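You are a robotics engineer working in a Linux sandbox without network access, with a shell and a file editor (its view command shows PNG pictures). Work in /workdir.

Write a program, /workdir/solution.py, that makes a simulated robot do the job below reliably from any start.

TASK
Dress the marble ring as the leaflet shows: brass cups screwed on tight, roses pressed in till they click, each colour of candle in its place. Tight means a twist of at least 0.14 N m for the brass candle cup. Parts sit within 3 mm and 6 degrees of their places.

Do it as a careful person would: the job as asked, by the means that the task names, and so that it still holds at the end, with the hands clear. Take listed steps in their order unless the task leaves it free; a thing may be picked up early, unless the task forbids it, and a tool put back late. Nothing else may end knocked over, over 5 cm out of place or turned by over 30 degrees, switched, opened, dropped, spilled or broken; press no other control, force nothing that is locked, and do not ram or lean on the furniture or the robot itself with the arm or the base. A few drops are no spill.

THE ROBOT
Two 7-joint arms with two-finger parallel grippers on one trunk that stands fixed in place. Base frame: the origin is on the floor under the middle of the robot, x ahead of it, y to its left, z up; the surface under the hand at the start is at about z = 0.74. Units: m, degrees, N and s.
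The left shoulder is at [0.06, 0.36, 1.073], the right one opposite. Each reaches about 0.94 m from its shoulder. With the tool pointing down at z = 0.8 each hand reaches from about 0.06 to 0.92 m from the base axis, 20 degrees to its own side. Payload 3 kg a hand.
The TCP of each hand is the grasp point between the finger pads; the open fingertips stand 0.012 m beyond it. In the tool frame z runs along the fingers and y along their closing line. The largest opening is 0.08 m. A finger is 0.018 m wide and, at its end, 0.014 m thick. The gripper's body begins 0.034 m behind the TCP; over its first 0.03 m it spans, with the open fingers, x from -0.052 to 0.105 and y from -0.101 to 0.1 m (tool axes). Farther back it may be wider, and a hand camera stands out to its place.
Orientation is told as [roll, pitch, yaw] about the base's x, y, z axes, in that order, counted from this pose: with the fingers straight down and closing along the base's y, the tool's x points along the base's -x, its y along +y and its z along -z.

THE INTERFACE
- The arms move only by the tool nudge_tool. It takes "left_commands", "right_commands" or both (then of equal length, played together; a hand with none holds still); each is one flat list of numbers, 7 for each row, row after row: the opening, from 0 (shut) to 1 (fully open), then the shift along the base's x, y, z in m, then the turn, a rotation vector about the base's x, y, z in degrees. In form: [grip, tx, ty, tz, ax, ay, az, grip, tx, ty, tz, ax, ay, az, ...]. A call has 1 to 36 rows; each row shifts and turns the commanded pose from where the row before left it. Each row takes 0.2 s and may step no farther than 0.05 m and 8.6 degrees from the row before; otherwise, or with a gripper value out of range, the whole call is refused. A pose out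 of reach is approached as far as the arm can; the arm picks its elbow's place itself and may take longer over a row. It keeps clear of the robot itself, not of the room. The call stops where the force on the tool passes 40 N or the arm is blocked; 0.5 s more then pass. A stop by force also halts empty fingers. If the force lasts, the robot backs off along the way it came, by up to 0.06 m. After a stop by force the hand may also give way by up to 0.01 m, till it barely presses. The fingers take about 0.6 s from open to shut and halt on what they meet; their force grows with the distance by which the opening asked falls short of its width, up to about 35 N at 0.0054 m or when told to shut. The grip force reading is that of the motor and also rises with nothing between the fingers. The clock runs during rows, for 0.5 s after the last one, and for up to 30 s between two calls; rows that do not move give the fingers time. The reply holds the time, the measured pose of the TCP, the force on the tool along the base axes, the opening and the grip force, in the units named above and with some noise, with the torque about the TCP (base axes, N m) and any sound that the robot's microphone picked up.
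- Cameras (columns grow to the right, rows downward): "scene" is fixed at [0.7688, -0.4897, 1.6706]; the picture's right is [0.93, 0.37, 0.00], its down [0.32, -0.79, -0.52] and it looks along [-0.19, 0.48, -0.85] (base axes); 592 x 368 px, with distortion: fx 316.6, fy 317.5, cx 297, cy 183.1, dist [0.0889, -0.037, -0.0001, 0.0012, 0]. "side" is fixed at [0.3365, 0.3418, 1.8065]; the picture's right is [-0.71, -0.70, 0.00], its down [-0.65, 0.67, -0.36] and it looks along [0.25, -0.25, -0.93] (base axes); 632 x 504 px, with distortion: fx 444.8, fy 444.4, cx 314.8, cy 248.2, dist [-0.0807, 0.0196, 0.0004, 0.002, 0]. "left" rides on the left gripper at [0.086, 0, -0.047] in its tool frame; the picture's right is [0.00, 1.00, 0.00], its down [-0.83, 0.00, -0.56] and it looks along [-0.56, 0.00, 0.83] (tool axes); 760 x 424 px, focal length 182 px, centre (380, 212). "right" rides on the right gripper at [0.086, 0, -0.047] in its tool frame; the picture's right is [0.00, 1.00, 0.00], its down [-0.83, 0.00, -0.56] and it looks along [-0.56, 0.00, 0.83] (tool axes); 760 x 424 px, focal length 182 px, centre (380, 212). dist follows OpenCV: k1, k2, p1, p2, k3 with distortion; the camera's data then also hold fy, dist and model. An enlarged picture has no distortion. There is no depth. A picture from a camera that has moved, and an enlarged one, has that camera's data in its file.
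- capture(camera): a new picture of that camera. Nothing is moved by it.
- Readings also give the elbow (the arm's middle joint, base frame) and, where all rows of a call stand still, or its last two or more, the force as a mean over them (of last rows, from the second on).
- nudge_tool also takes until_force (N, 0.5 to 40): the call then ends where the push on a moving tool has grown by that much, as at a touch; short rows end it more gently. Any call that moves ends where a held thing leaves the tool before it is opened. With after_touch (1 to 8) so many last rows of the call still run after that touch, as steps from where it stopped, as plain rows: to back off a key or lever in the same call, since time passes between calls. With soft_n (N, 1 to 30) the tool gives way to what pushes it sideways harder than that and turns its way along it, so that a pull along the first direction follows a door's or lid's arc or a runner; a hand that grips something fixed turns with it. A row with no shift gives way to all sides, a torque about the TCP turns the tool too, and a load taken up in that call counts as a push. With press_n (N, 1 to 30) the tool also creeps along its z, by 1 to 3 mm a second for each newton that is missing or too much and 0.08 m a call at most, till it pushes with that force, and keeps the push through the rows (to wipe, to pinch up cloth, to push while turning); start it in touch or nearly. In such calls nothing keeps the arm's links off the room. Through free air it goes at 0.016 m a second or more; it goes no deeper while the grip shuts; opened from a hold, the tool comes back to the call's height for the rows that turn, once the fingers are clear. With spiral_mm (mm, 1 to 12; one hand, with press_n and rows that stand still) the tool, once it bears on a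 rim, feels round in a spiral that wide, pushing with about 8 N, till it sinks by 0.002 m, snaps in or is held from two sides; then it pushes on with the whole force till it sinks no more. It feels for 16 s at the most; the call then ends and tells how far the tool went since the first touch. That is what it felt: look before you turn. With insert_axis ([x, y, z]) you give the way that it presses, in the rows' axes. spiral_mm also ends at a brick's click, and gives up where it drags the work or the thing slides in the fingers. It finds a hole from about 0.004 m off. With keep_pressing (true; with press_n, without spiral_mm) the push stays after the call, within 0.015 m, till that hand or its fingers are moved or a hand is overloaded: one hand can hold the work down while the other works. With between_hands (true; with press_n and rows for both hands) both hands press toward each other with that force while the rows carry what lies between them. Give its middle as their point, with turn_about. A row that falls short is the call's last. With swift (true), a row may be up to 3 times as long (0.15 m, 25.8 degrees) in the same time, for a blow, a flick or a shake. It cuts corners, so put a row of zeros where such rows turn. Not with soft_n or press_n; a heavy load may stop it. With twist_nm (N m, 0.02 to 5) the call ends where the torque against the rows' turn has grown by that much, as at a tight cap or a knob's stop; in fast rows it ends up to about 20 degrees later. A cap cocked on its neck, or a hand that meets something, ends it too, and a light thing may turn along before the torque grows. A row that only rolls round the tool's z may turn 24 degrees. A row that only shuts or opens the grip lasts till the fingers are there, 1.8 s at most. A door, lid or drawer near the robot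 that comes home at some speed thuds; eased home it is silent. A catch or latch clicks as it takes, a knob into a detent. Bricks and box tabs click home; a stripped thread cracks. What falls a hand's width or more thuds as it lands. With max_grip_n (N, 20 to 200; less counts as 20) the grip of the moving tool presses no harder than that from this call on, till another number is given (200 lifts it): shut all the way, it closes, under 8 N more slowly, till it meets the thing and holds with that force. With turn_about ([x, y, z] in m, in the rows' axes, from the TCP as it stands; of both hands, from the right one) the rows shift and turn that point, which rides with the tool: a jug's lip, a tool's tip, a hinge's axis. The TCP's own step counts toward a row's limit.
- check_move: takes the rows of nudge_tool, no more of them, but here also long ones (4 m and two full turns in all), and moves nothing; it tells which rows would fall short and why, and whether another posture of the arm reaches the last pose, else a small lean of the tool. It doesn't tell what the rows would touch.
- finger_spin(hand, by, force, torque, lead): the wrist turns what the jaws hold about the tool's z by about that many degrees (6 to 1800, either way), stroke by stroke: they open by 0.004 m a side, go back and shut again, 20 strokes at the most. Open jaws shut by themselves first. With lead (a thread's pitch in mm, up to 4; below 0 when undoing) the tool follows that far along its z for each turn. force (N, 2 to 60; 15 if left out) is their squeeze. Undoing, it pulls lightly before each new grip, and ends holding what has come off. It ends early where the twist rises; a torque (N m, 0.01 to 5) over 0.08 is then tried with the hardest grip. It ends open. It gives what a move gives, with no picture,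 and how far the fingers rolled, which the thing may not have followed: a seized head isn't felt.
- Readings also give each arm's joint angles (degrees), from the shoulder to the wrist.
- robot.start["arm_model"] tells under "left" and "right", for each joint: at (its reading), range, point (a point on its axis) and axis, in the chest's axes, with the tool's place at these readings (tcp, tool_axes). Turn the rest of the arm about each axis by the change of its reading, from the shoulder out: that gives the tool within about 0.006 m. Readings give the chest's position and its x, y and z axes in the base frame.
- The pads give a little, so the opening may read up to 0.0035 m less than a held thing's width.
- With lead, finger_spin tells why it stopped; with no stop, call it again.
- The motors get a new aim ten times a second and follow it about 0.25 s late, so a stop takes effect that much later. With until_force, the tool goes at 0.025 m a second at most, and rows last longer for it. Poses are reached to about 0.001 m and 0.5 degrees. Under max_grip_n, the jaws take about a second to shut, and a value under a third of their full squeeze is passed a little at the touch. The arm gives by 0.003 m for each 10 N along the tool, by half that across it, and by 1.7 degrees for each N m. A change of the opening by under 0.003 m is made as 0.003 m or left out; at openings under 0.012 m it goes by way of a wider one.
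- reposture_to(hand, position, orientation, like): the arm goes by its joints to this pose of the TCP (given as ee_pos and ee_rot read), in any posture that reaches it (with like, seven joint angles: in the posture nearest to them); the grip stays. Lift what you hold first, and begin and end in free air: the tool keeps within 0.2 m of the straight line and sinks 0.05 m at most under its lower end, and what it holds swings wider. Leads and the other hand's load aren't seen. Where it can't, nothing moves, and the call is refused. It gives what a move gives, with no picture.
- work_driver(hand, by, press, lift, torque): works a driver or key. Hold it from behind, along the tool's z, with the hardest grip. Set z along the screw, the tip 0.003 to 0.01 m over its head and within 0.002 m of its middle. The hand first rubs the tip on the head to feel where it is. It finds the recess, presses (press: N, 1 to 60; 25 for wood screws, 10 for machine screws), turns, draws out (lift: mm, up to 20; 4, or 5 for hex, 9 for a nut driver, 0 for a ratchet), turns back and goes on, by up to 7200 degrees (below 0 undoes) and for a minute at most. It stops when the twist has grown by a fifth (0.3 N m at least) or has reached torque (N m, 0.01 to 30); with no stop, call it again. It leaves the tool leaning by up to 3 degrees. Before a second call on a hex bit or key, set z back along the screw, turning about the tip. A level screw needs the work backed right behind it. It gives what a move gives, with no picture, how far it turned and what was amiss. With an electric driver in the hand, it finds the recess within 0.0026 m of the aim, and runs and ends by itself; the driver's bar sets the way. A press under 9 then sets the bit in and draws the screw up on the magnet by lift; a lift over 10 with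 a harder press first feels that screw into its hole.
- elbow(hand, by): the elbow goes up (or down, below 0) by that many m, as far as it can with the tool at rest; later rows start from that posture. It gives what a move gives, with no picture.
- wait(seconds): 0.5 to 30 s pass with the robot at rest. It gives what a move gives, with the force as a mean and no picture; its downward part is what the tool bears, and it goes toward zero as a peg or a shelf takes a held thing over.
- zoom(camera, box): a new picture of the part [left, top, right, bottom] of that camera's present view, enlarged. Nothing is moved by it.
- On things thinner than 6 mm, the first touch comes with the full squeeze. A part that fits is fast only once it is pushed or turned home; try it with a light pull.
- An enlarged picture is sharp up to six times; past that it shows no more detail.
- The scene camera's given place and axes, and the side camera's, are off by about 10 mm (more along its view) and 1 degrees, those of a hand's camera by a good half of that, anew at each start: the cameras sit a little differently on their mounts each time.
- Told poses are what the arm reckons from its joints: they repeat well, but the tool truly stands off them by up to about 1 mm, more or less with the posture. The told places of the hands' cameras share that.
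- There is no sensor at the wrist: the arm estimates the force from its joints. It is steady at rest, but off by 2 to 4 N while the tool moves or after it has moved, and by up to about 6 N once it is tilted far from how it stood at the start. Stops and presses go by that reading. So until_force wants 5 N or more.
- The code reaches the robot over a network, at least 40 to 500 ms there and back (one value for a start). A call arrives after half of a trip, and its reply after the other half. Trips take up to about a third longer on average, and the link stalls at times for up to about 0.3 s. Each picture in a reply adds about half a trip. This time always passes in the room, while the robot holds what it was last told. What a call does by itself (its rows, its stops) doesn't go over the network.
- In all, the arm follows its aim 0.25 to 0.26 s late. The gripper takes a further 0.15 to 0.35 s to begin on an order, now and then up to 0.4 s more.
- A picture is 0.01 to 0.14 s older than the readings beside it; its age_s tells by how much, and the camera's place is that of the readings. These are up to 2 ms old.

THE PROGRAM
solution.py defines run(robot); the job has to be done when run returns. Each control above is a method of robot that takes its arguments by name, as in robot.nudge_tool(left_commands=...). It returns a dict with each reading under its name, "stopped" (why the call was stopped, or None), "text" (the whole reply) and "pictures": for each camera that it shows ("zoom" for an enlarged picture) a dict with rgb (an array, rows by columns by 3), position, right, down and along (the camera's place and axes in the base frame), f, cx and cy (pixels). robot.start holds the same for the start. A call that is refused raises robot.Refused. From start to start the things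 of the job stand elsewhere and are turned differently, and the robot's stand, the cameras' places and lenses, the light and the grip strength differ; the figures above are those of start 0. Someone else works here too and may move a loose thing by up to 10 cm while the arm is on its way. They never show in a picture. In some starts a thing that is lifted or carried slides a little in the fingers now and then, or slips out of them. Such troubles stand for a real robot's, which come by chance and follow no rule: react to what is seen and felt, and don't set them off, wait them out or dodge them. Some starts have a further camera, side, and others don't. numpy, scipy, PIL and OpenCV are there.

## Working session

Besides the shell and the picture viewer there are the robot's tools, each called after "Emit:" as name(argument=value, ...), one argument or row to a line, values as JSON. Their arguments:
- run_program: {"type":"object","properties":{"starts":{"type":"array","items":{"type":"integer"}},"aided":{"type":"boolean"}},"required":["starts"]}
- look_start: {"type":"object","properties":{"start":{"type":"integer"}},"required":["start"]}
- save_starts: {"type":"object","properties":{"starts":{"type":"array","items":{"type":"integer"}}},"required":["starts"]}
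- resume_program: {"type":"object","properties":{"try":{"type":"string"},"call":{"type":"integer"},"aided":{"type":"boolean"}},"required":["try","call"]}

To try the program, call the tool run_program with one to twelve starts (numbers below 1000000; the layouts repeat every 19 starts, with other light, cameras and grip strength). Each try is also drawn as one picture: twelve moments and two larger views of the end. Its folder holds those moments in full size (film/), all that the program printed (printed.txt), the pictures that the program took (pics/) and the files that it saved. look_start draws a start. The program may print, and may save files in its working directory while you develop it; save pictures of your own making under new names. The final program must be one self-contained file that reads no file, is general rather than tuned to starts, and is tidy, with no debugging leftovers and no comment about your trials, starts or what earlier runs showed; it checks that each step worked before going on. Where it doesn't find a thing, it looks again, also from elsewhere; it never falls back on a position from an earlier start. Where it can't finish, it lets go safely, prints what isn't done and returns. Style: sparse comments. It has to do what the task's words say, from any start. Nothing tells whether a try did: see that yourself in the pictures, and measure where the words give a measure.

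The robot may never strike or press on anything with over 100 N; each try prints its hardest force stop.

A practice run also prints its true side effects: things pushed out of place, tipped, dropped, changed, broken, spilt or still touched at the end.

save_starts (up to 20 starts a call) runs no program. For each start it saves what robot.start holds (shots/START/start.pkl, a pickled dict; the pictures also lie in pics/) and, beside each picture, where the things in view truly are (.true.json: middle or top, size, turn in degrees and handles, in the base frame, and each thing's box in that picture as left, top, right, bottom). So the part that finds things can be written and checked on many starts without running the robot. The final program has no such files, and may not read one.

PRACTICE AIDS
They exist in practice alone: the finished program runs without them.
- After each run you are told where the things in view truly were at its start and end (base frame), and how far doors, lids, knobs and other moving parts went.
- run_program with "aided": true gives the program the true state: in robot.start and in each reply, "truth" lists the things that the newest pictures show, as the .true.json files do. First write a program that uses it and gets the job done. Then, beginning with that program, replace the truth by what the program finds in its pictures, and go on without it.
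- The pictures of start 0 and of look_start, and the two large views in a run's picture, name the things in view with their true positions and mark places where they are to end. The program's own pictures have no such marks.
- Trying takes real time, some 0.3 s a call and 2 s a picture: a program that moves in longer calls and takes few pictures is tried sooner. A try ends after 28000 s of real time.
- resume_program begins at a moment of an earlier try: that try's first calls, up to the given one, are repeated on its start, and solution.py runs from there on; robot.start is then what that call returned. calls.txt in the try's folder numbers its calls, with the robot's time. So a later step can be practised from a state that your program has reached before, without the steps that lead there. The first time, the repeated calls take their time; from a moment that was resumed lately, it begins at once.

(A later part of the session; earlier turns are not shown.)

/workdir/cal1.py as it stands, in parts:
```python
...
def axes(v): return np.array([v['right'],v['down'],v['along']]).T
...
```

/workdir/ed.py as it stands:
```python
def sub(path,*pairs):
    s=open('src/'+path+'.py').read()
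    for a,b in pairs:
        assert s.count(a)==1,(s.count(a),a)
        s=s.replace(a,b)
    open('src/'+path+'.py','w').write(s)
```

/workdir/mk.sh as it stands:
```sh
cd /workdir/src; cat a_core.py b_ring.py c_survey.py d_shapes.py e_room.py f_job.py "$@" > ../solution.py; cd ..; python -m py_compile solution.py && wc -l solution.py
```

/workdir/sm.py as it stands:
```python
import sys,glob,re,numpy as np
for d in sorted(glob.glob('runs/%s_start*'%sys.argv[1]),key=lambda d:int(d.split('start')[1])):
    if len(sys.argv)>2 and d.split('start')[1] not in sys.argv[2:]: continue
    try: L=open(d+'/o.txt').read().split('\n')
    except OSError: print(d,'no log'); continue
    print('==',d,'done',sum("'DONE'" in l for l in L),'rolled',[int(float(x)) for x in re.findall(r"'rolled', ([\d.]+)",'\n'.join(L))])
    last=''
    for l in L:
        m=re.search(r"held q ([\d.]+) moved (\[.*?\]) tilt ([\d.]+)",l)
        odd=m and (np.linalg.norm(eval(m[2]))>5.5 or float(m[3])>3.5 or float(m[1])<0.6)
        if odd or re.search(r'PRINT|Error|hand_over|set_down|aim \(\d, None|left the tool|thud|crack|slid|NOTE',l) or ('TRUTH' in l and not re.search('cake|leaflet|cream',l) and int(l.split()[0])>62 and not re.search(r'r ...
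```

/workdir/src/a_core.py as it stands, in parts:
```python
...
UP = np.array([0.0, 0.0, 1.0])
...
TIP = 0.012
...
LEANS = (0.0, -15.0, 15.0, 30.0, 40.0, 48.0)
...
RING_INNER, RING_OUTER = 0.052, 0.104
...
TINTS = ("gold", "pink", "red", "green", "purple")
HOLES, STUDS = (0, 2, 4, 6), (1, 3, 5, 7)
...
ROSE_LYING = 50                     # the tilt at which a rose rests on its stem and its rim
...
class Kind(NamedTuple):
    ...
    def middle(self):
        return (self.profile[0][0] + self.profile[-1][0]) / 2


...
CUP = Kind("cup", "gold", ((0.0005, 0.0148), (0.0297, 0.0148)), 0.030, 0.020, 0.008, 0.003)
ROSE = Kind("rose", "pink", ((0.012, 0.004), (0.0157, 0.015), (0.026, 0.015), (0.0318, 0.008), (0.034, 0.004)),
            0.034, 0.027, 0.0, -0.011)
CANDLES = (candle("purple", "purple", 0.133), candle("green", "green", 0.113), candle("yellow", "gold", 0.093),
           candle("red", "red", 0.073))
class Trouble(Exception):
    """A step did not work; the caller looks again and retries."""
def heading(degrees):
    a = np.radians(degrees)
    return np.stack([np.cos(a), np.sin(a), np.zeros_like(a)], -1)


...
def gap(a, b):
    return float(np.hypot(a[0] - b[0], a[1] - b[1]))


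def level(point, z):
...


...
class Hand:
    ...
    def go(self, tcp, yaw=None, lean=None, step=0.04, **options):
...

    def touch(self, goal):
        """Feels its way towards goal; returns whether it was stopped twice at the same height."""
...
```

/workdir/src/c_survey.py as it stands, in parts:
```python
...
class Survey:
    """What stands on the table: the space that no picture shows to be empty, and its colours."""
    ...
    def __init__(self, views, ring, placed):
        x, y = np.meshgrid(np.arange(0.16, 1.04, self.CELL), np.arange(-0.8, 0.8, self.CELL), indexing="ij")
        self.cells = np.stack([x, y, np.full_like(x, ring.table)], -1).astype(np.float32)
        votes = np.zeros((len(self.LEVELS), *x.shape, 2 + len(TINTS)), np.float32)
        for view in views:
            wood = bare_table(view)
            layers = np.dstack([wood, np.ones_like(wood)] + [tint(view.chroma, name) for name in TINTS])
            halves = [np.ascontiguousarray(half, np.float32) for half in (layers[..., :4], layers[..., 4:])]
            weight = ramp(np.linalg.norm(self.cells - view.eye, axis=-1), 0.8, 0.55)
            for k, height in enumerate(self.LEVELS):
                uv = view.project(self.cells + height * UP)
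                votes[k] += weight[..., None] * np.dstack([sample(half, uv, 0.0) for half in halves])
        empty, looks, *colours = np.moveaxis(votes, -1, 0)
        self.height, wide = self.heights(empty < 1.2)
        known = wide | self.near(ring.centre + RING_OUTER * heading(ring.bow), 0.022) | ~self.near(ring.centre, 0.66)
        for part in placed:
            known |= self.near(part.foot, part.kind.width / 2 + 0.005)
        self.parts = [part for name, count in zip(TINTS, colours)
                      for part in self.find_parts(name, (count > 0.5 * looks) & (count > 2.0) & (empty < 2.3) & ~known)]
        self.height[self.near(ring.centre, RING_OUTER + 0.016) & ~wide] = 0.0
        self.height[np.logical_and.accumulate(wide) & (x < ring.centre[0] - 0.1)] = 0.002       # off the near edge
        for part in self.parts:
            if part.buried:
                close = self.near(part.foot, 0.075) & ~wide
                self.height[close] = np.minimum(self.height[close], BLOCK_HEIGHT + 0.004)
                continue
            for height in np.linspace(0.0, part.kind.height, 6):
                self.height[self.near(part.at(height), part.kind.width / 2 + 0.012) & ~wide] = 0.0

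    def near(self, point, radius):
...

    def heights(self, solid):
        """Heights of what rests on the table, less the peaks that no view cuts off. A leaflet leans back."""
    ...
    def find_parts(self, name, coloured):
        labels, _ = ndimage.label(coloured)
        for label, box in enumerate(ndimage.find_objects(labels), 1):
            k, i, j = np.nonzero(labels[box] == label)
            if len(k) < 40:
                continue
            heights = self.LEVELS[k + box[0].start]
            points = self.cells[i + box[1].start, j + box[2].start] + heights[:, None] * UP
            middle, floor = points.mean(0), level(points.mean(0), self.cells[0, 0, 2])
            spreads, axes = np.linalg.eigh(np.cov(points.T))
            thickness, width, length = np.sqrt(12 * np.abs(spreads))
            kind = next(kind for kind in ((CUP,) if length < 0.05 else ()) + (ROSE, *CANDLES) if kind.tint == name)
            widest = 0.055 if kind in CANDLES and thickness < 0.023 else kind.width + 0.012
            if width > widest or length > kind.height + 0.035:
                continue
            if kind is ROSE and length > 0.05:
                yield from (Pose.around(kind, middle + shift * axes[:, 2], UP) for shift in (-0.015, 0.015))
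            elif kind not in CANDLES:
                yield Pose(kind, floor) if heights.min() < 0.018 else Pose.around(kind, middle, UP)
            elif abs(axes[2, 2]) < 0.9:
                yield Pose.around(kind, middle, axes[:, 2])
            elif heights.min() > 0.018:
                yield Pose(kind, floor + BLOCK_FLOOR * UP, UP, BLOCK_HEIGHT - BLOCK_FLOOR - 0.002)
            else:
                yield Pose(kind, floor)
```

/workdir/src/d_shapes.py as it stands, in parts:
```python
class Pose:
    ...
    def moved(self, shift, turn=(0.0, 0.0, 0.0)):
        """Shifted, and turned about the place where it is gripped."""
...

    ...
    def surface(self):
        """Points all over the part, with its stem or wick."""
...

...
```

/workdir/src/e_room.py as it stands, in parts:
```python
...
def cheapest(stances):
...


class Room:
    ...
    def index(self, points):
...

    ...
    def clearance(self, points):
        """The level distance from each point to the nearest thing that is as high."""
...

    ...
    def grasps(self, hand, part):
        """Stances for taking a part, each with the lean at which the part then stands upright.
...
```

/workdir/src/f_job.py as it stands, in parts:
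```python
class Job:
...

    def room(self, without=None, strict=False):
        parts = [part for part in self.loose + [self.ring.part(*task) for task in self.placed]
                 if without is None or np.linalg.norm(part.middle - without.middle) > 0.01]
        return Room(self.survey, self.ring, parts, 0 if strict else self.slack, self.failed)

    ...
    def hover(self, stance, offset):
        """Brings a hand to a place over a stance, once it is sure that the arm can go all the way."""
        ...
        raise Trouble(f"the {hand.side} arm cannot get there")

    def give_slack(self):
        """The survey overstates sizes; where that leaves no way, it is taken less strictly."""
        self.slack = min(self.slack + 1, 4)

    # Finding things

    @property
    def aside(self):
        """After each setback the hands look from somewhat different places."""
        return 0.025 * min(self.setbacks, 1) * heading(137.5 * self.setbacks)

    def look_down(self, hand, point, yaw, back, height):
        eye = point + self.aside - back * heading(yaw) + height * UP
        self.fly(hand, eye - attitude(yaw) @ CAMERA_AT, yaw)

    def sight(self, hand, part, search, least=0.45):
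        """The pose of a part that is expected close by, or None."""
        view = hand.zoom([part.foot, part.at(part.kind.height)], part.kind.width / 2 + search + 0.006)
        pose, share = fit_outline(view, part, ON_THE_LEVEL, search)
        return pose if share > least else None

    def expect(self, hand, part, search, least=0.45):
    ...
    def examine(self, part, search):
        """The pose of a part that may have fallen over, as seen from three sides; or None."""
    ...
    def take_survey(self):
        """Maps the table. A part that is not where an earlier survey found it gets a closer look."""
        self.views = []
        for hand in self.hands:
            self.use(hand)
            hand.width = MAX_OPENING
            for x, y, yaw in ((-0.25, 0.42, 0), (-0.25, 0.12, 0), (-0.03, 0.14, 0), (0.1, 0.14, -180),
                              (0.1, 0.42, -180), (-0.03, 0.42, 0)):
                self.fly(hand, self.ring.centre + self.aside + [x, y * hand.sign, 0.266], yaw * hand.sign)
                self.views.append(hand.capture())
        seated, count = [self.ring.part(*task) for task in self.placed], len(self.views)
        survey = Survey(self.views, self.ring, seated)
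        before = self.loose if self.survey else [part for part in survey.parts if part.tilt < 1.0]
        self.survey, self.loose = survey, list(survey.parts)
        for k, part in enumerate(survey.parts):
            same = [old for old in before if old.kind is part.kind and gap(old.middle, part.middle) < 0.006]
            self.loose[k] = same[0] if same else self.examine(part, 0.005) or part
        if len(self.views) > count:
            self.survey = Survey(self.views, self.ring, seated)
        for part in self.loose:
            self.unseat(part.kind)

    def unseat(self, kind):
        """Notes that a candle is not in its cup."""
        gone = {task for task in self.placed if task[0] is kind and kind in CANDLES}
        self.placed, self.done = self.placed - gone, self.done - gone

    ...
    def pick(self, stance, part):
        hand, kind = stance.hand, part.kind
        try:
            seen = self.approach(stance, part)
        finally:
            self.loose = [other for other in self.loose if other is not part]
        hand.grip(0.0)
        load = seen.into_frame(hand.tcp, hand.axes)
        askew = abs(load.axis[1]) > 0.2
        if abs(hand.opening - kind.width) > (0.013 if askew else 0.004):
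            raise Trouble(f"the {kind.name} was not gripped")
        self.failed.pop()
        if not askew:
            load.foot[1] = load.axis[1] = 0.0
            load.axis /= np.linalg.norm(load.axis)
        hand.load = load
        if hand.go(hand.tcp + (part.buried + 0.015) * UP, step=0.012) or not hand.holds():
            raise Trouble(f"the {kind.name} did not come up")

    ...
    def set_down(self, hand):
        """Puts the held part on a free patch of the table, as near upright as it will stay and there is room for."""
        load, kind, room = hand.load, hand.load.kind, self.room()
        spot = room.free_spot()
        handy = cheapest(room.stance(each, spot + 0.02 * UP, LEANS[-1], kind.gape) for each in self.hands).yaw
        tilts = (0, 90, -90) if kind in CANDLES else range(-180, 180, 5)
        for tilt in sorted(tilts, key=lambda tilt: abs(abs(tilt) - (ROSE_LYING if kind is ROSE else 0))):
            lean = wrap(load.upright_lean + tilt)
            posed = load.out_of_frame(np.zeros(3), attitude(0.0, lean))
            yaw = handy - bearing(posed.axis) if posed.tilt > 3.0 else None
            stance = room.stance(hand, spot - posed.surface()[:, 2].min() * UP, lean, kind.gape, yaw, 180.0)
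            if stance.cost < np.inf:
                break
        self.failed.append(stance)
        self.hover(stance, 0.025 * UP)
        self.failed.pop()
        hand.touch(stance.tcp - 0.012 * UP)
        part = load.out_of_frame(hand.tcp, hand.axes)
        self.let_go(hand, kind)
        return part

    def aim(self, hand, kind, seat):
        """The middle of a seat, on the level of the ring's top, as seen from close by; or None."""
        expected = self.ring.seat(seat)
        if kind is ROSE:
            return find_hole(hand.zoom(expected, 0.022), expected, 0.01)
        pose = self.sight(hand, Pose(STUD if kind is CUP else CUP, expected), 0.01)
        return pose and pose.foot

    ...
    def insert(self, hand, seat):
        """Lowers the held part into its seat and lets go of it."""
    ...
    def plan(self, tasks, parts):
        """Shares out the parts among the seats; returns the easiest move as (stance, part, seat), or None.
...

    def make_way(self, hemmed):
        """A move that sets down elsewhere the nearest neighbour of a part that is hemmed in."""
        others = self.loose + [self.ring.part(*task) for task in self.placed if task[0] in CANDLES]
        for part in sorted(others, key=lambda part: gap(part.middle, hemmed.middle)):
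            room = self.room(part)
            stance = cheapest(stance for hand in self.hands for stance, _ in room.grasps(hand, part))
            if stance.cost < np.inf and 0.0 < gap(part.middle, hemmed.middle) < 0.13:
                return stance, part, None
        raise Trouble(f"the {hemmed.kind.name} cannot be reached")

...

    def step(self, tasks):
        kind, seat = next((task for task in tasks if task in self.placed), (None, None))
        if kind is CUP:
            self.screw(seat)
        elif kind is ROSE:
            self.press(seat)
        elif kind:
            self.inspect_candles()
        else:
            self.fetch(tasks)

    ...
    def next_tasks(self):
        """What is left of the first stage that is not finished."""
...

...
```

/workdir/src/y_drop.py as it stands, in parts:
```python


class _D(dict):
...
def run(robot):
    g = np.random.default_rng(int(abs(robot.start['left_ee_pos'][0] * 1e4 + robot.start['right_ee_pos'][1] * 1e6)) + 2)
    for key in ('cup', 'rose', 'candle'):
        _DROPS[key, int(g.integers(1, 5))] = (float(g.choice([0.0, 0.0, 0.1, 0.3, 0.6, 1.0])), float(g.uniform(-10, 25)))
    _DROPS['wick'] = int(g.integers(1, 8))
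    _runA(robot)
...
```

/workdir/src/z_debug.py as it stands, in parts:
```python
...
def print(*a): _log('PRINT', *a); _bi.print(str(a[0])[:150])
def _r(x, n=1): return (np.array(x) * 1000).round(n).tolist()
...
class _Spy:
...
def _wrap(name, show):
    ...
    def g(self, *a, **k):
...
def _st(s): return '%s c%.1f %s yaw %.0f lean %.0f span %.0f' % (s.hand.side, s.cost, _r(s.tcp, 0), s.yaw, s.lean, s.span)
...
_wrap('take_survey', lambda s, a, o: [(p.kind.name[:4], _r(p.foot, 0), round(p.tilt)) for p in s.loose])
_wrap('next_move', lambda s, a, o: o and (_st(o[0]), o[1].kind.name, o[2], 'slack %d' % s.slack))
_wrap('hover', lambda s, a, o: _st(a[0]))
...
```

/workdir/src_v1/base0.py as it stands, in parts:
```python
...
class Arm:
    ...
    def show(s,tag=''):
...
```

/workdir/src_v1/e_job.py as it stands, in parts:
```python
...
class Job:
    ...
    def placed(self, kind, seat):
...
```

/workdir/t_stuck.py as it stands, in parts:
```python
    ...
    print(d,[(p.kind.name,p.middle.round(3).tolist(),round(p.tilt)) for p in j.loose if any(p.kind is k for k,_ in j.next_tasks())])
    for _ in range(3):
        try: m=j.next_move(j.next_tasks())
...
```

View /workdir/v/h.png

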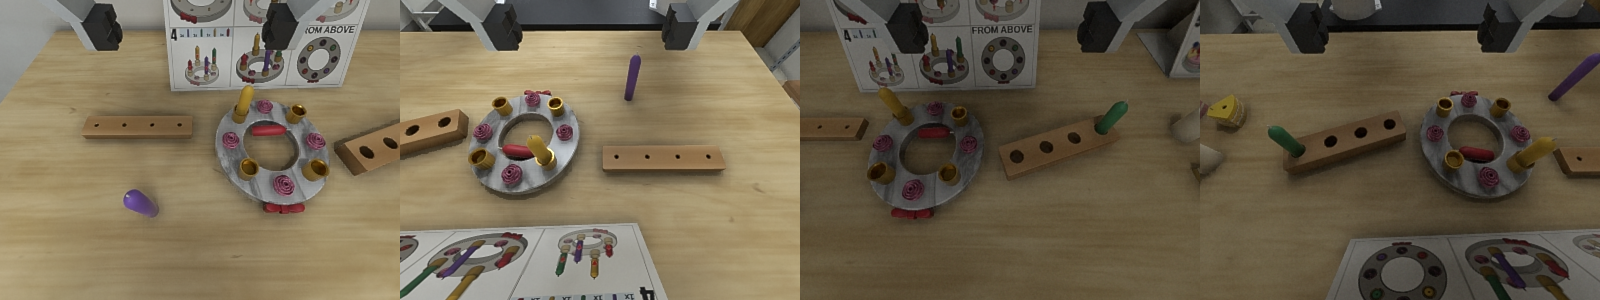

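```bash
cd /workdir; cat > /tmp/e.py <<'E'
exec(open('ed.py').read())
sub('c_survey',
("""        self.height, wide = self.heights(empty < 1.2)
""","""        self.height, wide = self.heights((empty < 1.2) & ~self.near(ring.centre, RING_OUTER + 0.016))
"""),
("""        self.parts = [part for name, count in zip(TINTS, colours)
                      for part in self.find_parts(name, (count > 0.5 * looks) & (count > 2.0) & (empty < 2.3) & ~known)]
        self.height[self.near(ring.centre, RING_OUTER + 0.016) & ~wide] = 0.0
""","""        self.cups_left = sum(part.kind is CUP for part in placed) < len(STUDS)
        self.parts = [part for name, count in zip(TINTS, colours)
                      for part in self.find_parts(name, (count > np.maximum(looks / 2, 2.0)) & (empty < 2.3) & ~known)]
"""),
("""            kind = next(kind for kind in ((CUP,) if length < 0.05 else ()) + (ROSE, *CANDLES) if kind.tint == name)
""","""            lying, long = abs(axes[2, 2]) < 0.9, length > 0.05
            kind = next(kind for kind in (ROSE, *CANDLES) if kind.tint == name)
            if name == CUP.tint and (not long or (lying and self.cups_left)):
                kind = CUP
"""),
("length > kind.height + 0.035","length > kind.height + 0.04"),
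("""            if kind is ROSE and length > 0.05:
""","""            if kind not in CANDLES and long:        # two that touch
"""),
("elif abs(axes[2, 2]) < 0.9:","elif lying:"))
sub('f_job',
("""        tilts = (0, 90, -90) if kind in CANDLES else range(-180, 180, 5)
        for tilt in sorted(tilts, key=lambda tilt: abs(abs(tilt) - (ROSE_LYING if kind is ROSE else 0))):
""","""        resting = 90 if kind in CANDLES else ROSE_LYING if kind is ROSE else 0
        for tilt in [0] * (kind in CANDLES) + sorted(range(-180, 180, 5), key=lambda tilt: abs(abs(tilt) - resting)):
"""),
("""            stance = room.stance(hand, spot - posed.surface()[:, 2].min() * UP, lean, kind.gape, yaw, 180.0)
""","""            tcp = spot + max(-posed.surface()[:, 2].min(), TIP + 0.005) * UP
            stance = room.stance(hand, tcp, lean, kind.gape, yaw, 180.0)
"""),
("""        finally:
            self.loose = [other for other in self.loose if other is not part]
""","""        finally:
            self.forget(part)
"""),
('''    def unseat(self, kind):''','''    def forget(self, part):
        self.loose = [other for other in self.loose if other is not part]

    def find_anew(self, part):
        """Finds a part that has just been let go of."""
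        self.detours += 1
        seen = self.examine(part, 0.035)
        if seen is None:
            raise Trouble(f"the {part.kind.name} did not stay where it was put")
        self.loose.append(seen)

    def unseat(self, kind):'''))
s=open('src/f_job.py').read()
a,b=s.index("    def make_way("),s.index("    def step(")
s=s[:a]+'''    def carry(self, stance, part, seat):
        self.pick(stance, part)
        self.unseat(part.kind)
        if seat is None:
            return self.find_anew(self.set_down(stance.hand))
        try:
            self.insert(stance.hand, seat)
        finally:
            self.placed.add((part.kind, seat))      # a part that slipped out may be in its seat, too

    def free(self, hemmed):
        """Draws a part that is hemmed in towards open space, or else takes its nearest neighbour away."""
        room, ways = self.room(hemmed), 0.025 * heading(np.arange(0.0, 360.0, 15.0))
        way = ways[room.clearance(level(hemmed.middle, self.ring.table + 0.01) + ways).argmax()]
        top = level(hemmed.middle - 0.15 * way, hemmed.middle[2] + hemmed.kind.width / 2 + TIP)
        stance = cheapest(room.stance(hand, top, lean, 0.0) for hand in self.hands for lean in LEANS[:4])
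        if stance.cost < np.inf and not (hemmed.kind in CANDLES and hemmed.tilt < 45.0):
            return self.drag(stance, hemmed, way)
        others = self.loose + [self.ring.part(*task) for task in self.placed if task[0] in CANDLES]
        for part in sorted(others, key=lambda part: gap(part.middle, hemmed.middle)):
            room = self.room(part)
            stance = cheapest(stance for hand in self.hands for stance, _ in room.grasps(hand, part))
            if stance.cost < np.inf and 0.0 < gap(part.middle, hemmed.middle) < 0.13:
                return self.carry(stance, part, None)
        raise Trouble(f"the {hemmed.kind.name} cannot be reached")

    def fetch(self, tasks):
        parts = [part for part in self.loose if any(part.kind is kind for kind, _ in tasks)]
        if not parts:
            raise Trouble(f"no loose {tasks[0][0].name} is seen")
        for _ in range(5):
            if move := self.plan(tasks, parts):
                return self.carry(*move)
            self.give_slack()
        self.slack = 0
        self.free(parts[0])

'''+s[b:]
s=s.replace('''    def aim(self, hand, kind, seat):''','''    def drag(self, stance, part, way):
        """Draws a part over the table with the shut fingertips resting on it."""
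        hand = stance.hand
        hand.width = 0.0
        self.failed.append(stance)
        self.hover(stance, 0.03 * UP)
        if hand.touch(stance.tcp - 0.008 * UP):
            hand.go(hand.tcp + way, step=0.003)
        hand.go(hand.tcp + 0.05 * UP, step=0.02)
        self.failed.pop()
        self.forget(part)
        self.find_anew(part.moved(0.7 * way))

    def aim(self, hand, kind, seat):''')
open('src/f_job.py','w').write(s)
s=open('src/z_debug.py').read().replace("_wrap('next_move',","_wrap('drag', lambda s, a, o: ('NOTE', _st(a[0]), _r(a[2])))\n_wrap('plan',"); open('src/z_debug.py','w').write(s)
s=open('t_stuck.py').read()
s=s[:s.index('    for _ in range(3)')]+'''    def show(what):
        def f(st,p,x): print('  ',what,'slack',j.slack,p.kind.name,st.hand.side,round(st.cost,1),st.tcp.round(3),round(st.yaw),st.lean,x)
        return f
    j.carry=show('carry'); j.drag=show('drag')
    for p in j.loose: j.unseat(p.kind)
    try: j.fetch(j.next_tasks())
    except Trouble as e: print('  ',e)
'''
open('t_stuck.py','w').write(s)
E
python /tmp/e.py; sh mk.sh y_drop.py z_debug.py; python t_miss.py 023_start9 023_start7; python t_stuck.py 022_start0 022_start1 022_start6 023_start1 023_start9 023_start7
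```

```text
1600 solution.py
023_start9
   gold no 514 [0.587 0.353 0.759] [29. 36. 57.] h 0.008 0.04
   red no 10 [0.522 0.058 0.756] [ 7.  7. 19.] h 0.008 0.022
   red no 11 [0.522 0.11  0.756] [ 7.  8. 20.] h 0.008 0.022
023_start7
   gold no 13 [ 0.533 -0.542  0.77 ] [ 0.  7. 46.] h 0.03 0.03
   gold no 17 [ 0.563 -0.221  0.77 ] [ 0. 17. 19.] h 0.03 0.03
   gold no 13 [ 0.579 -0.274  0.77 ] [ 0. 15. 18.] h 0.03 0.03
   red no 10 [ 0.478 -0.082  0.753] [ 7.  7. 19.] h 0.008 0.022
   red no 10 [ 0.478 -0.03   0.755] [ 6.  8. 20.] h 0.008 0.022
   red OK 238 [ 0.616 -0.062  0.756] [17. 29. 53.] h 0.008 0.03
022_start0 [('cup', [0.644, -0.189, 0.754], 0)]
   carry slack 0 purple candle right 0.1 [ 0.684 -0.174  0.857] -33 0.0 None
022_start1 [('cup', [0.615, 0.037, 0.755], 85)]
   drag slack 0 cup left 0.2 [0.619 0.036 0.781] -65 0.0 [-0.02414815  0.00647048  0.        ]
022_start6 [('green candle', [0.578, -0.063, 0.77], 94)]
   drag slack 0 green candle right 4.9 [ 0.575 -0.063  0.792] 90 15.0 [0.025 0.    0.   ]
023_start1 [('cup', [0.578, 0.07, 0.754], 89)]
   drag slack 0 cup left 0.6 [0.578 0.073 0.781] -199 0.0 [ 0.00647048 -0.02414815  0.        ]
023_start9 [('cup', [0.596, 0.341, 0.759], 0), ('cup', [0.579, 0.365, 0.759], 0)]
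   carry slack 0 cup left 2.6 [0.596 0.341 0.764] -52 0.0 5
023_start7 [('green candle', [0.617, -0.38, 0.802], 0), ('purple candle', [0.477, 0.153, 0.801], 0)]
   carry slack 0 green candle right 0.0 [ 0.617 -0.38   0.837] -2 0.0 3
```

```bash
cd /workdir; cat > /tmp/e.py <<'E'
exec(open('ed.py').read())
s=open('src/f_job.py').read()
a,b=s.index("    def free("),s.index("    def fetch(")
s=s[:a]+'''    def free(self, hemmed):
        """Makes room round a part that is hemmed in: takes away a candle beside it, or draws it into the open."""
        for part in sorted(self.parts, key=lambda part: gap(part.middle, hemmed.middle)):
            if part.kind in CANDLES and part is not hemmed and gap(part.middle, hemmed.middle) < 0.11:
                room = self.room(part)
                stance = cheapest(stance for hand in self.hands for stance, _ in room.grasps(hand, part))
                if stance.cost < np.inf:
                    return self.carry(stance, part, None)
        self.drag(hemmed)

'''+s[b:]
a,b=s.index("    def drag("),s.index("    def aim(")
s=s[:a]+'''    def drag(self, part):
        """Draws a part towards open space with the shut fingertips resting on it."""
        room, ways = self.room(part), 0.025 * heading(np.arange(0.0, 360.0, 15.0))
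        way = ways[room.clearance(level(part.middle, self.ring.table + 0.01) + ways).argmax()]
        top = part.middle - 0.15 * way + (part.kind.width / 2 + TIP) * UP
        stance = cheapest(room.stance(hand, top, lean, 0.0) for hand in self.hands for lean in LEANS[:4])
        hand = stance.hand
        hand.width = 0.0
        self.failed.append(stance)
        self.hover(stance, (part.kind.height / 2 + 0.015) * UP)
        if hand.touch(top - 0.008 * UP):
            hand.go(hand.tcp + way, step=0.003)
        hand.go(hand.tcp + 0.05 * UP, step=0.02)
        self.failed.pop()
        self.forget(part)
        self.find_anew(part.moved(0.7 * way))

'''+s[b:]
open('src/f_job.py','w').write(s)
sub('f_job',
("""    def room(self, without=None, strict=False):
        parts = [part for part in self.loose + [self.ring.part(*task) for task in self.placed]
                 if without is None or np.linalg.norm(part.middle - without.middle) > 0.01]
""","""    @property
    def seated(self):
        return [self.ring.part(*task) for task in self.placed]

    def room(self, without=None, strict=False):
        parts = [part for part in self.loose + self.seated
                 if without is None or np.linalg.norm(part.middle - without.middle) > 0.01]
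"""),
("""        seated, count = [self.ring.part(*task) for task in self.placed], len(self.views)
        survey = Survey(self.views, self.ring, seated)
""","""        survey, count = Survey(self.views, self.ring, self.seated), len(self.views)
"""),
("Survey(self.views, self.ring, seated)","Survey(self.views, self.ring, self.seated)"),
("sorted(self.parts,","sorted(self.loose + self.seated,"))
s=open('src/z_debug.py').read().replace("('NOTE', _st(a[0]), _r(a[2]))","('NOTE', a[0].kind.name)"); open('src/z_debug.py','w').write(s)
s=open('src/y_drop.py').read().replace("float(g.choice([0.0, 0.0, 0.1, 0.3, 0.6, 1.0]))","float(g.choice([0.0, 0.0, 0.1, 0.3, 0.6, 1.0]))"); open('src/y_drop.py','w').write(s)
E
python /tmp/e.py; sh mk.sh y_drop.py z_debug.py
```

```text
1601 solution.py
```

Emit:
run_program(
  starts=[1,7,9,12],
  aided=true,
)

```text
start 1: the program ran to its end; ended at 2088 s after 878 calls; force stops 0; side effects: none; picture: runs/024_start1/film.png
truly, at the start (base frame, m): red dinner candle middle [0.657, -0.206, 0.776], turned 136.0 degrees; yellow dinner candle middle [0.535, -0.163, 0.796], turned -94.0 degrees; green dinner candle middle [0.525, -0.331, 0.806], turned -94.0 degrees; purple dinner candle middle [0.532, -0.219, 0.816], turned -94.0 degrees; brass candle cup middle [0.395, 0.076, 0.755], turned 84.0 degrees; brass candle cup middle [0.433, 0.263, 0.755], turned -47.0 degrees; brass candle cup middle [0.424, 0.016, 0.755], turned 57.0 degrees; brass candle cup middle [0.759, -0.308, 0.755], turned -169.0 degrees; pink wax rose middle [0.526, 0.37, 0.757], turned 156.0 degrees; pink wax rose middle [0.736, 0.311, 0.757], turned 87.0 degrees; pink wax rose middle [0.425, 0.188, 0.757], turned 107.0 degrees;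 pink wax rose middle [0.655, 0.462, 0.757], turned 3.0 degrees; rose rack middle [0.63, 0.3, 0.75], turned -90.0 degrees; candle block middle [0.53, -0.247, 0.757], turned -94.0 degrees; cream centre candle middle [0.625, -0.46, 0.785], turned -90.0 degrees; marble ring middle [0.584, 0.04, 0.756], turned -90.0 degrees
truly, at the end (base frame, m): red dinner candle middle [0.533, 0.097, 0.813], turned 26.0 degrees; yellow dinner candle middle [0.644, 0.093, 0.823], turned -33.0 degrees; green dinner candle middle [0.64, -0.017, 0.833], turned -41.0 degrees; purple dinner candle middle [0.529, -0.014, 0.843], turned -143.0 degrees; brass candle cup middle [0.643, 0.093, 0.779], turned 112.0 degrees; brass candle cup middle [0.64, -0.017, 0.779], turned -84.0 degrees; brass candle cup middle [0.533, 0.096, 0.779], turned 56.0 degrees; brass candle cup middle [0.529, -0.014, 0.779], turned -105.0 degrees; pink wax rose middle [0.584, -0.038, 0.769], turned 162.0 degrees; pink wax rose middle [0.664, 0.037, 0.769], turned -174.0 degrees; pink wax rose middle [0.589, 0.118, 0.769], turned 98.0 degrees; pink wax rose middle [0.508, 0.042, 0.769], turned -143.0 degrees; pink wax cake wedge middle [0.52, -0.565, 0.763], turned 80.0 degrees; yellow wax cake wedge middle [0.525, -0.465, 0.763], turned 110.0 degrees; teal cake stand middle [0.57, -0.72, 0.758], turned -90.0 degrees; brown wax cake wedge middle [0.625, -0.56, 0.763], turned 60.0 degrees
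Setback: forced drop.
Setback: the rose is not where it was.
Setback: forced drop.
Setback: forced wick.
Setback: forced drop.
The ring is dressed.

start 7: the program ran to its end; ended at 3137 s after 1609 calls; force stops 1, the hardest at 40 N; side effects: none; picture: runs/024_start7/film.png
truly, at the start (base frame, m): red dinner candle middle [0.685, -0.302, 0.776], turned -44.0 degrees; yellow dinner candle middle [0.563, -0.222, 0.796], turned -72.0 degrees; green dinner candle middle [0.616, -0.381, 0.806], turned -72.0 degrees; purple dinner candle middle [0.581, -0.275, 0.816], turned -72.0 degrees; brass candle cup middle [0.721, 0.225, 0.755], turned -177.0 degrees; brass candle cup middle [0.734, 0.391, 0.755], turned 141.0 degrees; brass candle cup middle [0.431, -0.295, 0.755], turned 24.0 degrees; brass candle cup middle [0.739, -0.426, 0.755], turned 163.0 degrees; pink wax rose middle [0.349, 0.168, 0.757], turned 20.0 degrees; pink wax rose middle [0.656, 0.348, 0.757], turned 162.0 degrees; pink wax rose middle [0.338, 0.084, 0.757], turned 27.0 degrees; pink wax rose middle [0.688, -0.217, 0.757], turned -78.0 degrees; candle block middle [0.59, -0.302, 0.757], turned -72.0 degrees; rose rack middle [0.63, 0.2, 0.75], turned -90.0 degrees; yellow wax cake wedge middle [0.525, -0.565, 0.763], turned 110.0 degrees; marble ring middle [0.584, -0.06, 0.756], turned -90.0 degrees
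truly, at the end (base frame, m): red dinner candle middle [0.53, 0.0, 0.813], turned -63.0 degrees; yellow dinner candle middle [0.64, -0.001, 0.823], turned -125.0 degrees; green dinner candle middle [0.64, -0.112, 0.833], turned 17.0 degrees; purple dinner candle middle [0.585, -0.176, 0.751], turned 83.0 degrees; brass candle cup middle [0.641, -0.002, 0.779], turned -161.0 degrees; brass candle cup middle [0.531, -0.001, 0.779], turned 148.0 degrees; brass candle cup middle [0.529, -0.111, 0.779], turned 7.0 degrees; brass candle cup middle [0.64, -0.112, 0.779], turned -155.0 degrees; pink wax rose middle [0.663, -0.057, 0.769], turned 82.0 degrees; pink wax rose middle [0.586, 0.022, 0.769], turned 87.0 degrees; pink wax rose middle [0.507, -0.055, 0.769], turned 15.0 degrees; pink wax rose middle [0.584, -0.134, 0.769], turned -88.0 degrees; yellow wax cake wedge middle [0.525, -0.565, 0.763], turned 110.0 degrees; pink wax cake wedge middle [0.52, -0.665, 0.763], turned 80.0 degrees; cream centre candle middle [0.625, -0.56, 0.785], turned -90.0 degrees; brown wax cake wedge middle [0.625, -0.66, 0.763], turned 60.0 degrees
Setback: forced drop.
Setback: forced drop.
Setback: forced wick.
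Setback: forced drop.
Not done: 1 x purple candle.

start 9: the program ran to its end; ended at 1987 s after 1082 calls; force stops 0; side effects: none; picture: runs/024_start9/film.png
truly, at the start (base frame, m): red dinner candle middle [0.492, 0.114, 0.776], turned 53.0 degrees; yellow dinner candle middle [0.512, -0.092, 0.796], turned -60.0 degrees; green dinner candle middle [0.596, -0.237, 0.806], turned -60.0 degrees; purple dinner candle middle [0.54, -0.14, 0.816], turned -60.0 degrees; brass candle cup middle [0.497, 0.406, 0.755], turned -3.0 degrees; brass candle cup middle [0.578, 0.366, 0.755], turned -157.0 degrees; brass candle cup middle [0.675, -0.252, 0.755], turned -132.0 degrees; brass candle cup middle [0.583, -0.317, 0.755], turned -166.0 degrees; pink wax rose middle [0.761, 0.491, 0.757], turned 41.0 degrees; pink wax rose middle [0.612, 0.246, 0.757], turned -155.0 degrees; pink wax rose middle [0.526, 0.264, 0.757], turned 57.0 degrees; pink wax rose middle [0.782, 0.224, 0.757], turned 55.0 degrees; cream centre candle middle [0.675, -0.41, 0.785], turned -90.0 degrees; candle block middle [0.554, -0.165, 0.757], turned -60.0 degrees; yellow wax cake wedge middle [0.575, -0.415, 0.763], turned 110.0 degrees; rose rack middle [0.68, 0.35, 0.75], turned -90.0 degrees
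truly, at the end (base frame, m): red dinner candle middle [0.583, 0.147, 0.813], turned 65.0 degrees; yellow dinner candle middle [0.693, 0.144, 0.823], turned -109.0 degrees; green dinner candle middle [0.69, 0.034, 0.833], turned -138.0 degrees; purple dinner candle middle [0.58, 0.037, 0.843], turned 13.0 degrees; brass candle cup middle [0.582, 0.147, 0.779], turned -130.0 degrees; brass candle cup middle [0.693, 0.144, 0.779], turned -151.0 degrees; brass candle cup middle [0.579, 0.037, 0.779], turned 159.0 degrees; brass candle cup middle [0.689, 0.034, 0.779], turned -101.0 degrees; pink wax rose middle [0.714, 0.088, 0.769], turned 123.0 degrees; pink wax rose middle [0.634, 0.012, 0.769], turned 164.0 degrees; pink wax rose middle [0.638, 0.168, 0.769], turned 128.0 degrees; pink wax rose middle [0.558, 0.093, 0.769], turned -12.0 degrees; pink wax cake wedge middle [0.57, -0.515, 0.763], turned 80.0 degrees; teal cake stand middle [0.62, -0.67, 0.758], turned -90.0 degrees; yellow wax cake wedge middle [0.575, -0.415, 0.763], turned 110.0 degrees; brown wax cake wedge middle [0.675, -0.51, 0.763], turned 60.0 degrees
Setback: forced drop.
Setback: the right hand was stopped on its way: stopped in row 4 (right hand): the held thing left the tool; the commanded pose is now the measured on
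Setback: forced drop.
Setback: forced wick.
Setback: forced drop.
The ring is dressed.

start 12: the program ran to its end; ended at 1769 s after 954 calls; force stops 0; side effects: none; picture: runs/024_start12/film.png
truly, at the start (base frame, m): red dinner candle middle [0.707, -0.22, 0.776], turned 33.0 degrees; yellow dinner candle middle [0.612, -0.24, 0.796], turned -82.0 degrees; green dinner candle middle [0.636, -0.406, 0.806], turned -82.0 degrees; purple dinner candle middle [0.62, -0.295, 0.816], turned -82.0 degrees; brass candle cup middle [0.621, 0.275, 0.755], turned 4.0 degrees; brass candle cup middle [0.441, 0.263, 0.755], turned 175.0 degrees; brass candle cup middle [0.432, -0.07, 0.755], turned 152.0 degrees; brass candle cup middle [0.756, -0.432, 0.755], turned -36.0 degrees; pink wax rose middle [0.448, 0.118, 0.757], turned -13.0 degrees; pink wax rose middle [0.766, 0.12, 0.757], turned -83.0 degrees; pink wax rose middle [0.609, 0.21, 0.757], turned 101.0 degrees; pink wax rose middle [0.437, 0.201, 0.757], turned 110.0 degrees; candle block middle [0.624, -0.323, 0.757], turned -82.0 degrees; rose rack middle [0.68, 0.2, 0.75], turned -90.0 degrees; marble ring middle [0.634, -0.06, 0.756], turned -90.0 degrees; yellow wax cake wedge middle [0.575, -0.565, 0.763], turned 110.0 degrees
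truly, at the end (base frame, m): red dinner candle middle [0.578, -0.002, 0.813], turned 96.0 degrees; yellow dinner candle middle [0.688, -0.006, 0.823], turned -20.0 degrees; green dinner candle middle [0.685, -0.117, 0.833], turned -27.0 degrees; purple dinner candle middle [0.575, -0.112, 0.843], turned -37.0 degrees; brass candle cup middle [0.689, -0.006, 0.779], turned 143.0 degrees; brass candle cup middle [0.578, -0.002, 0.779], turned 121.0 degrees; brass candle cup middle [0.575, -0.113, 0.779], turned 139.0 degrees; brass candle cup middle [0.685, -0.116, 0.779], turned -54.0 degrees; pink wax rose middle [0.71, -0.062, 0.769], turned 67.0 degrees; pink wax rose middle [0.629, -0.137, 0.769], turned 47.0 degrees; pink wax rose middle [0.554, -0.057, 0.769], turned 16.0 degrees; pink wax rose middle [0.634, 0.019, 0.769], turned 96.0 degrees; yellow wax cake wedge middle [0.575, -0.565, 0.763], turned 110.0 degrees; pink wax cake wedge middle [0.57, -0.665, 0.763], turned 80.0 degrees; cream centre candle middle [0.675, -0.56, 0.785], turned -90.0 degrees; brown wax cake wedge middle [0.675, -0.66, 0.763], turned 60.0 degrees
Setback: forced drop.
Setback: forced drop.
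Setback: the green candle did not come up.
Setback: forced wick.
Setback: forced drop.
The ring is dressed.
```

```bash
cd /workdir; python sm.py 024 9 | grep -B2 -A7 "left the tool" | head -16| cut -c1-170; python sm.py 024 1 | grep "drag"; python sm.py 024 7 | grep -A30 "drop candle" | cut -c1-170; grep -n "40 N" runs/024_start7/o.txt | cut -c1-220
```

```text
141  218 NOTE any rose q 0.96 guess [552.0, 262.0, 763.0] tilt 0 fit tilt 140 to -18 ('err', [1.4, 0.1, -2.0], 140)
214  414 TRUTH brass candle cup [0.687, -0.264, 0.755] 0 -131.0
214  414    nudge r {} [675.6, -251.3, 861.3] [-0.2, -0.1, 39.8] F [-2.4, -0.4, 0.5] o 0.0  stopped in row 4 (right hand): the held thing left the tool; the comma 
214  414 hover TROUBLE the right hand was stopped on its way: stopped in row 4 (right hand): the held thing left the tool; the commanded pose is now the measured one
214  414 insert TROUBLE the right hand was stopped on its way: stopped in row 4 (right hand): the held thing left the tool; the commanded pose is now the measured one
214  414 PRINT Setback: the right hand was stopped on its way: stopped in row 4 (right hand): the held thing left the tool; the commanded pose is now the measured one.
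252  476 NOTE any cup q 1.00 guess [687.0, -263.0, 755.0] tilt 0 fit tilt 0 to 0 ('err', [0.5, 0.5, -0.6], 0)
373  903 set_down ([412.0, 20.0, 760.0], 60)
382  911 NOTE any cup q 0.99 guess [412.0, 20.0, 760.0] tilt 60 fit tilt 89 to -97 ('err', [1.1, 0.1, -1.4], 88)
404  941 set_down ([413.0, 20.0, 760.0], 60)
413  949 NOTE any cup q 0.96 guess [413.0, 20.0, 760.0] tilt 60 fit tilt 90 to -100 ('err', [0.2, 0.9, -0.9], 90)
435  984 set_down ([414.0, 18.0, 761.0], 40)
445  996 NOTE any cup q 0.97 guess [414.0, 18.0, 761.0] tilt 40 fit tilt 0 to 0 ('err', [0.5, 0.6, -0.2], 0)
706 1610 NOTE forced drop candle [549.0, -177.0, 965.0]
707 1611 TRUTH purple dinner candle [0.585, -0.176, 0.751] 90 83.0
707 1611    nudge r {} [548.8, -176.1, 965.6] [0.2, 16.3, -35.6] F [2.1, -1.8, 0.4] o 0.0502   ['heard: thud']
708 1613 PRINT Setback: forced drop.
714 1625 set_down ([413.0, -259.0, 789.0], 0)
752 1698 NOTE any purple candle q 0.92 guess [576.0, -173.0, 754.0] tilt 89 fit tilt 90 to -7 ('err', [-0.7, 0.3, -1.5], 90)
823 1822 set_down ([473.0, 153.0, 792.0], 0)
833 1838 NOTE any green candle q 0.93 guess [473.0, 153.0, 792.0] tilt 0 fit tilt 0 to 0 ('err', [-0.3, 0.5, -1.6], 0)
879 1916 set_down ([471.0, 152.0, 792.0], 0)
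889 1931 NOTE any green candle q 0.94 guess [471.0, 152.0, 792.0] tilt 0 fit tilt 0 to 0 ('err', [-0.9, 0.8, -1.5], 0)
936 2010 set_down ([473.0, 152.0, 792.0], 0)
946 2026 NOTE any green candle q 0.94 guess [473.0, 152.0, 792.0] tilt 0 fit tilt 0 to 0 ('err', [-0.6, 0.8, -1.8], 0)
995 2106 set_down ([472.0, 152.0, 791.0], 0)
1005 2122 NOTE any green candle q 0.94 guess [472.0, 152.0, 791.0] tilt 0 fit tilt 0 to 0 ('err', [-0.6, 1.0, -1.5], 0)
1050 2200 set_down ([473.0, 152.0, 792.0], 0)
1060 2214 NOTE any green candle q 0.94 guess [473.0, 152.0, 792.0] tilt 0 fit tilt 0 to 0 ('err', [-0.4, 0.4, -1.7], 0)
1112 2299 set_down ([472.0, 152.0, 792.0], 0)
1122 2314 NOTE any green candle q 0.92 guess [472.0, 152.0, 792.0] tilt 0 fit tilt 0 to 0 ('err', [-0.5, 1.1, -1.5], 0)
1167 2391 set_down ([473.0, 152.0, 791.0], 0)
1177 2408 NOTE any green candle q 0.94 guess [473.0, 152.0, 791.0] tilt 0 fit tilt 0 to 0 ('err', [-0.7, 0.8, -1.2], 0)
1223 2486 set_down ([472.0, 152.0, 792.0], 0)
1233 2503 NOTE any green candle q 0.93 guess [472.0, 152.0, 792.0] tilt 0 fit tilt 0 to 0 ('err', [-0.7, 1.0, -0.8], 0)
1281 2582 set_down ([472.0, 152.0, 811.0], 0)
1291 2598 NOTE any green candle q 0.93 guess [472.0, 152.0, 811.0] tilt 0 fit tilt 0 to 0 ('err', [0.3, -0.3, -1.1], 0)
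1341 2684 set_down ([473.0, 152.0, 792.0], 0)
1351 2700 NOTE any green candle q 0.91 guess [473.0, 152.0, 792.0] tilt 0 fit tilt 0 to 0 ('err', [-0.4, 0.1, -1.2], 0)
1399 2780 set_down ([473.0, 153.0, 792.0], 0)
1409 2794 NOTE any green candle q 0.95 guess [473.0, 153.0, 792.0] tilt 0 fit tilt 0 to 0 ('err', [-0.6, -0.2, -0.8], 0)
1458 2879 set_down ([472.0, 153.0, 792.0], 0)
1468 2896 NOTE any green candle q 0.93 guess [472.0, 153.0, 792.0] tilt 0 fit tilt 0 to 0 ('err', [-0.7, 0.1, -1.4], 0)
1519 2981 set_down ([472.0, 152.0, 792.0], 0)
```

```bash
cd /workdir; grep -n "passed\|blocked\|over 4" runs/024_start7/o.txt runs/023_start5/o.txt | cut -c1-250 | head; cat > /tmp/e.py <<'E'
exec(open('ed.py').read())
sub('f_job',
("""            raise Trouble(f"no loose {tasks[0][0].name} is seen")
""","""            raise Trouble(f"no loose {tasks[0][0].name} is seen")
        parts = [part for part in parts if part.kind in CANDLES and part.tilt > 45.0] or parts      # fallen ones first
"""))
E
python /tmp/e.py; grep -h "stopped in row" runs/024_start7/o.txt runs/023_start5/o.txt | grep -v "until_force\|twist" | cut -c1-230 | head -5
```

```text
runs/024_start7/o.txt:182:447 1168    nudge l {'press_n': 20} [586.3, 19.9, 799.1] [0.1, 0.1, 2.5] F [-1.0, 1.7, 3.4] o 0.0  stopped in row 3 (left hand): the force on the tool passed its limit a ['heard: snap']
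runs/023_start5/o.txt:225:550 1133    nudge l {'press_n': 20} [585.1, 165.0, 798.5] [0.1, -0.2, -55.5] F [-1.6, -1.0, 0.2] o 0.007  stopped in row 3 (left hand): the force on the tool passed its limit a ['heard: snap']
 84  175    nudge l {'press_n': 8, 'spiral_mm': 4, 'insert_axis': [0.0, 0.0, -1.0]} [533.6, -3.8, 785.8] [-0.1, -0.1, 1.2] F [-2.7, -2.6, 2.3] o 0.0296  stopped in row 5 (left hand): it sank and bears again, or is held from ['the 
142  342    nudge l {'press_n': 8, 'spiral_mm': 4, 'insert_axis': [0.0, 0.0, -1.0]} [641.4, -2.6, 786.3] [-0.1, -0.7, -2.4] F [-1.0, 2.0, 1.9] o 0.0296  stopped in row 5 (left hand): it sank and bears again, or is held from ['the 
201  533    nudge r {'press_n': 8, 'spiral_mm': 4, 'insert_axis': [0.0, 0.0, -1.0]} [641.5, -112.1, 785.9] [0.0, 0.0, -1.9] F [2.7, -5.7, 2.8] o 0.0298  stopped in row 5 (right hand): it sank and bears again, or is held fro ['the 
313  832    nudge l {'press_n': 8, 'spiral_mm': 4, 'insert_axis': [0.0, 0.0, -1.0]} [529.2, -111.0, 785.7] [-0.2, -0.4, -20.0] F [-0.9, 1.9, 0.8] o 0.0298  stopped in row 5 (left hand): it sank and bears again, or is held from ['t
437 1152    nudge l {'press_n': 8, 'spiral_mm': 4, 'insert_axis': [0.0, 0.0, -1.0]} [583.5, 21.0, 779.2] [0.2, -0.6, -7.7] F [-2.2, 1.2, 1.9] o 0.0295  stopped in row 5 (left hand): it sank and bears again, or is held from ['the l
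```

```bash
cd /workdir; sh mk.sh z_debug.py; rm -rf src_v3; cp -r src src_v3
```

```text
1579 solution.py
```

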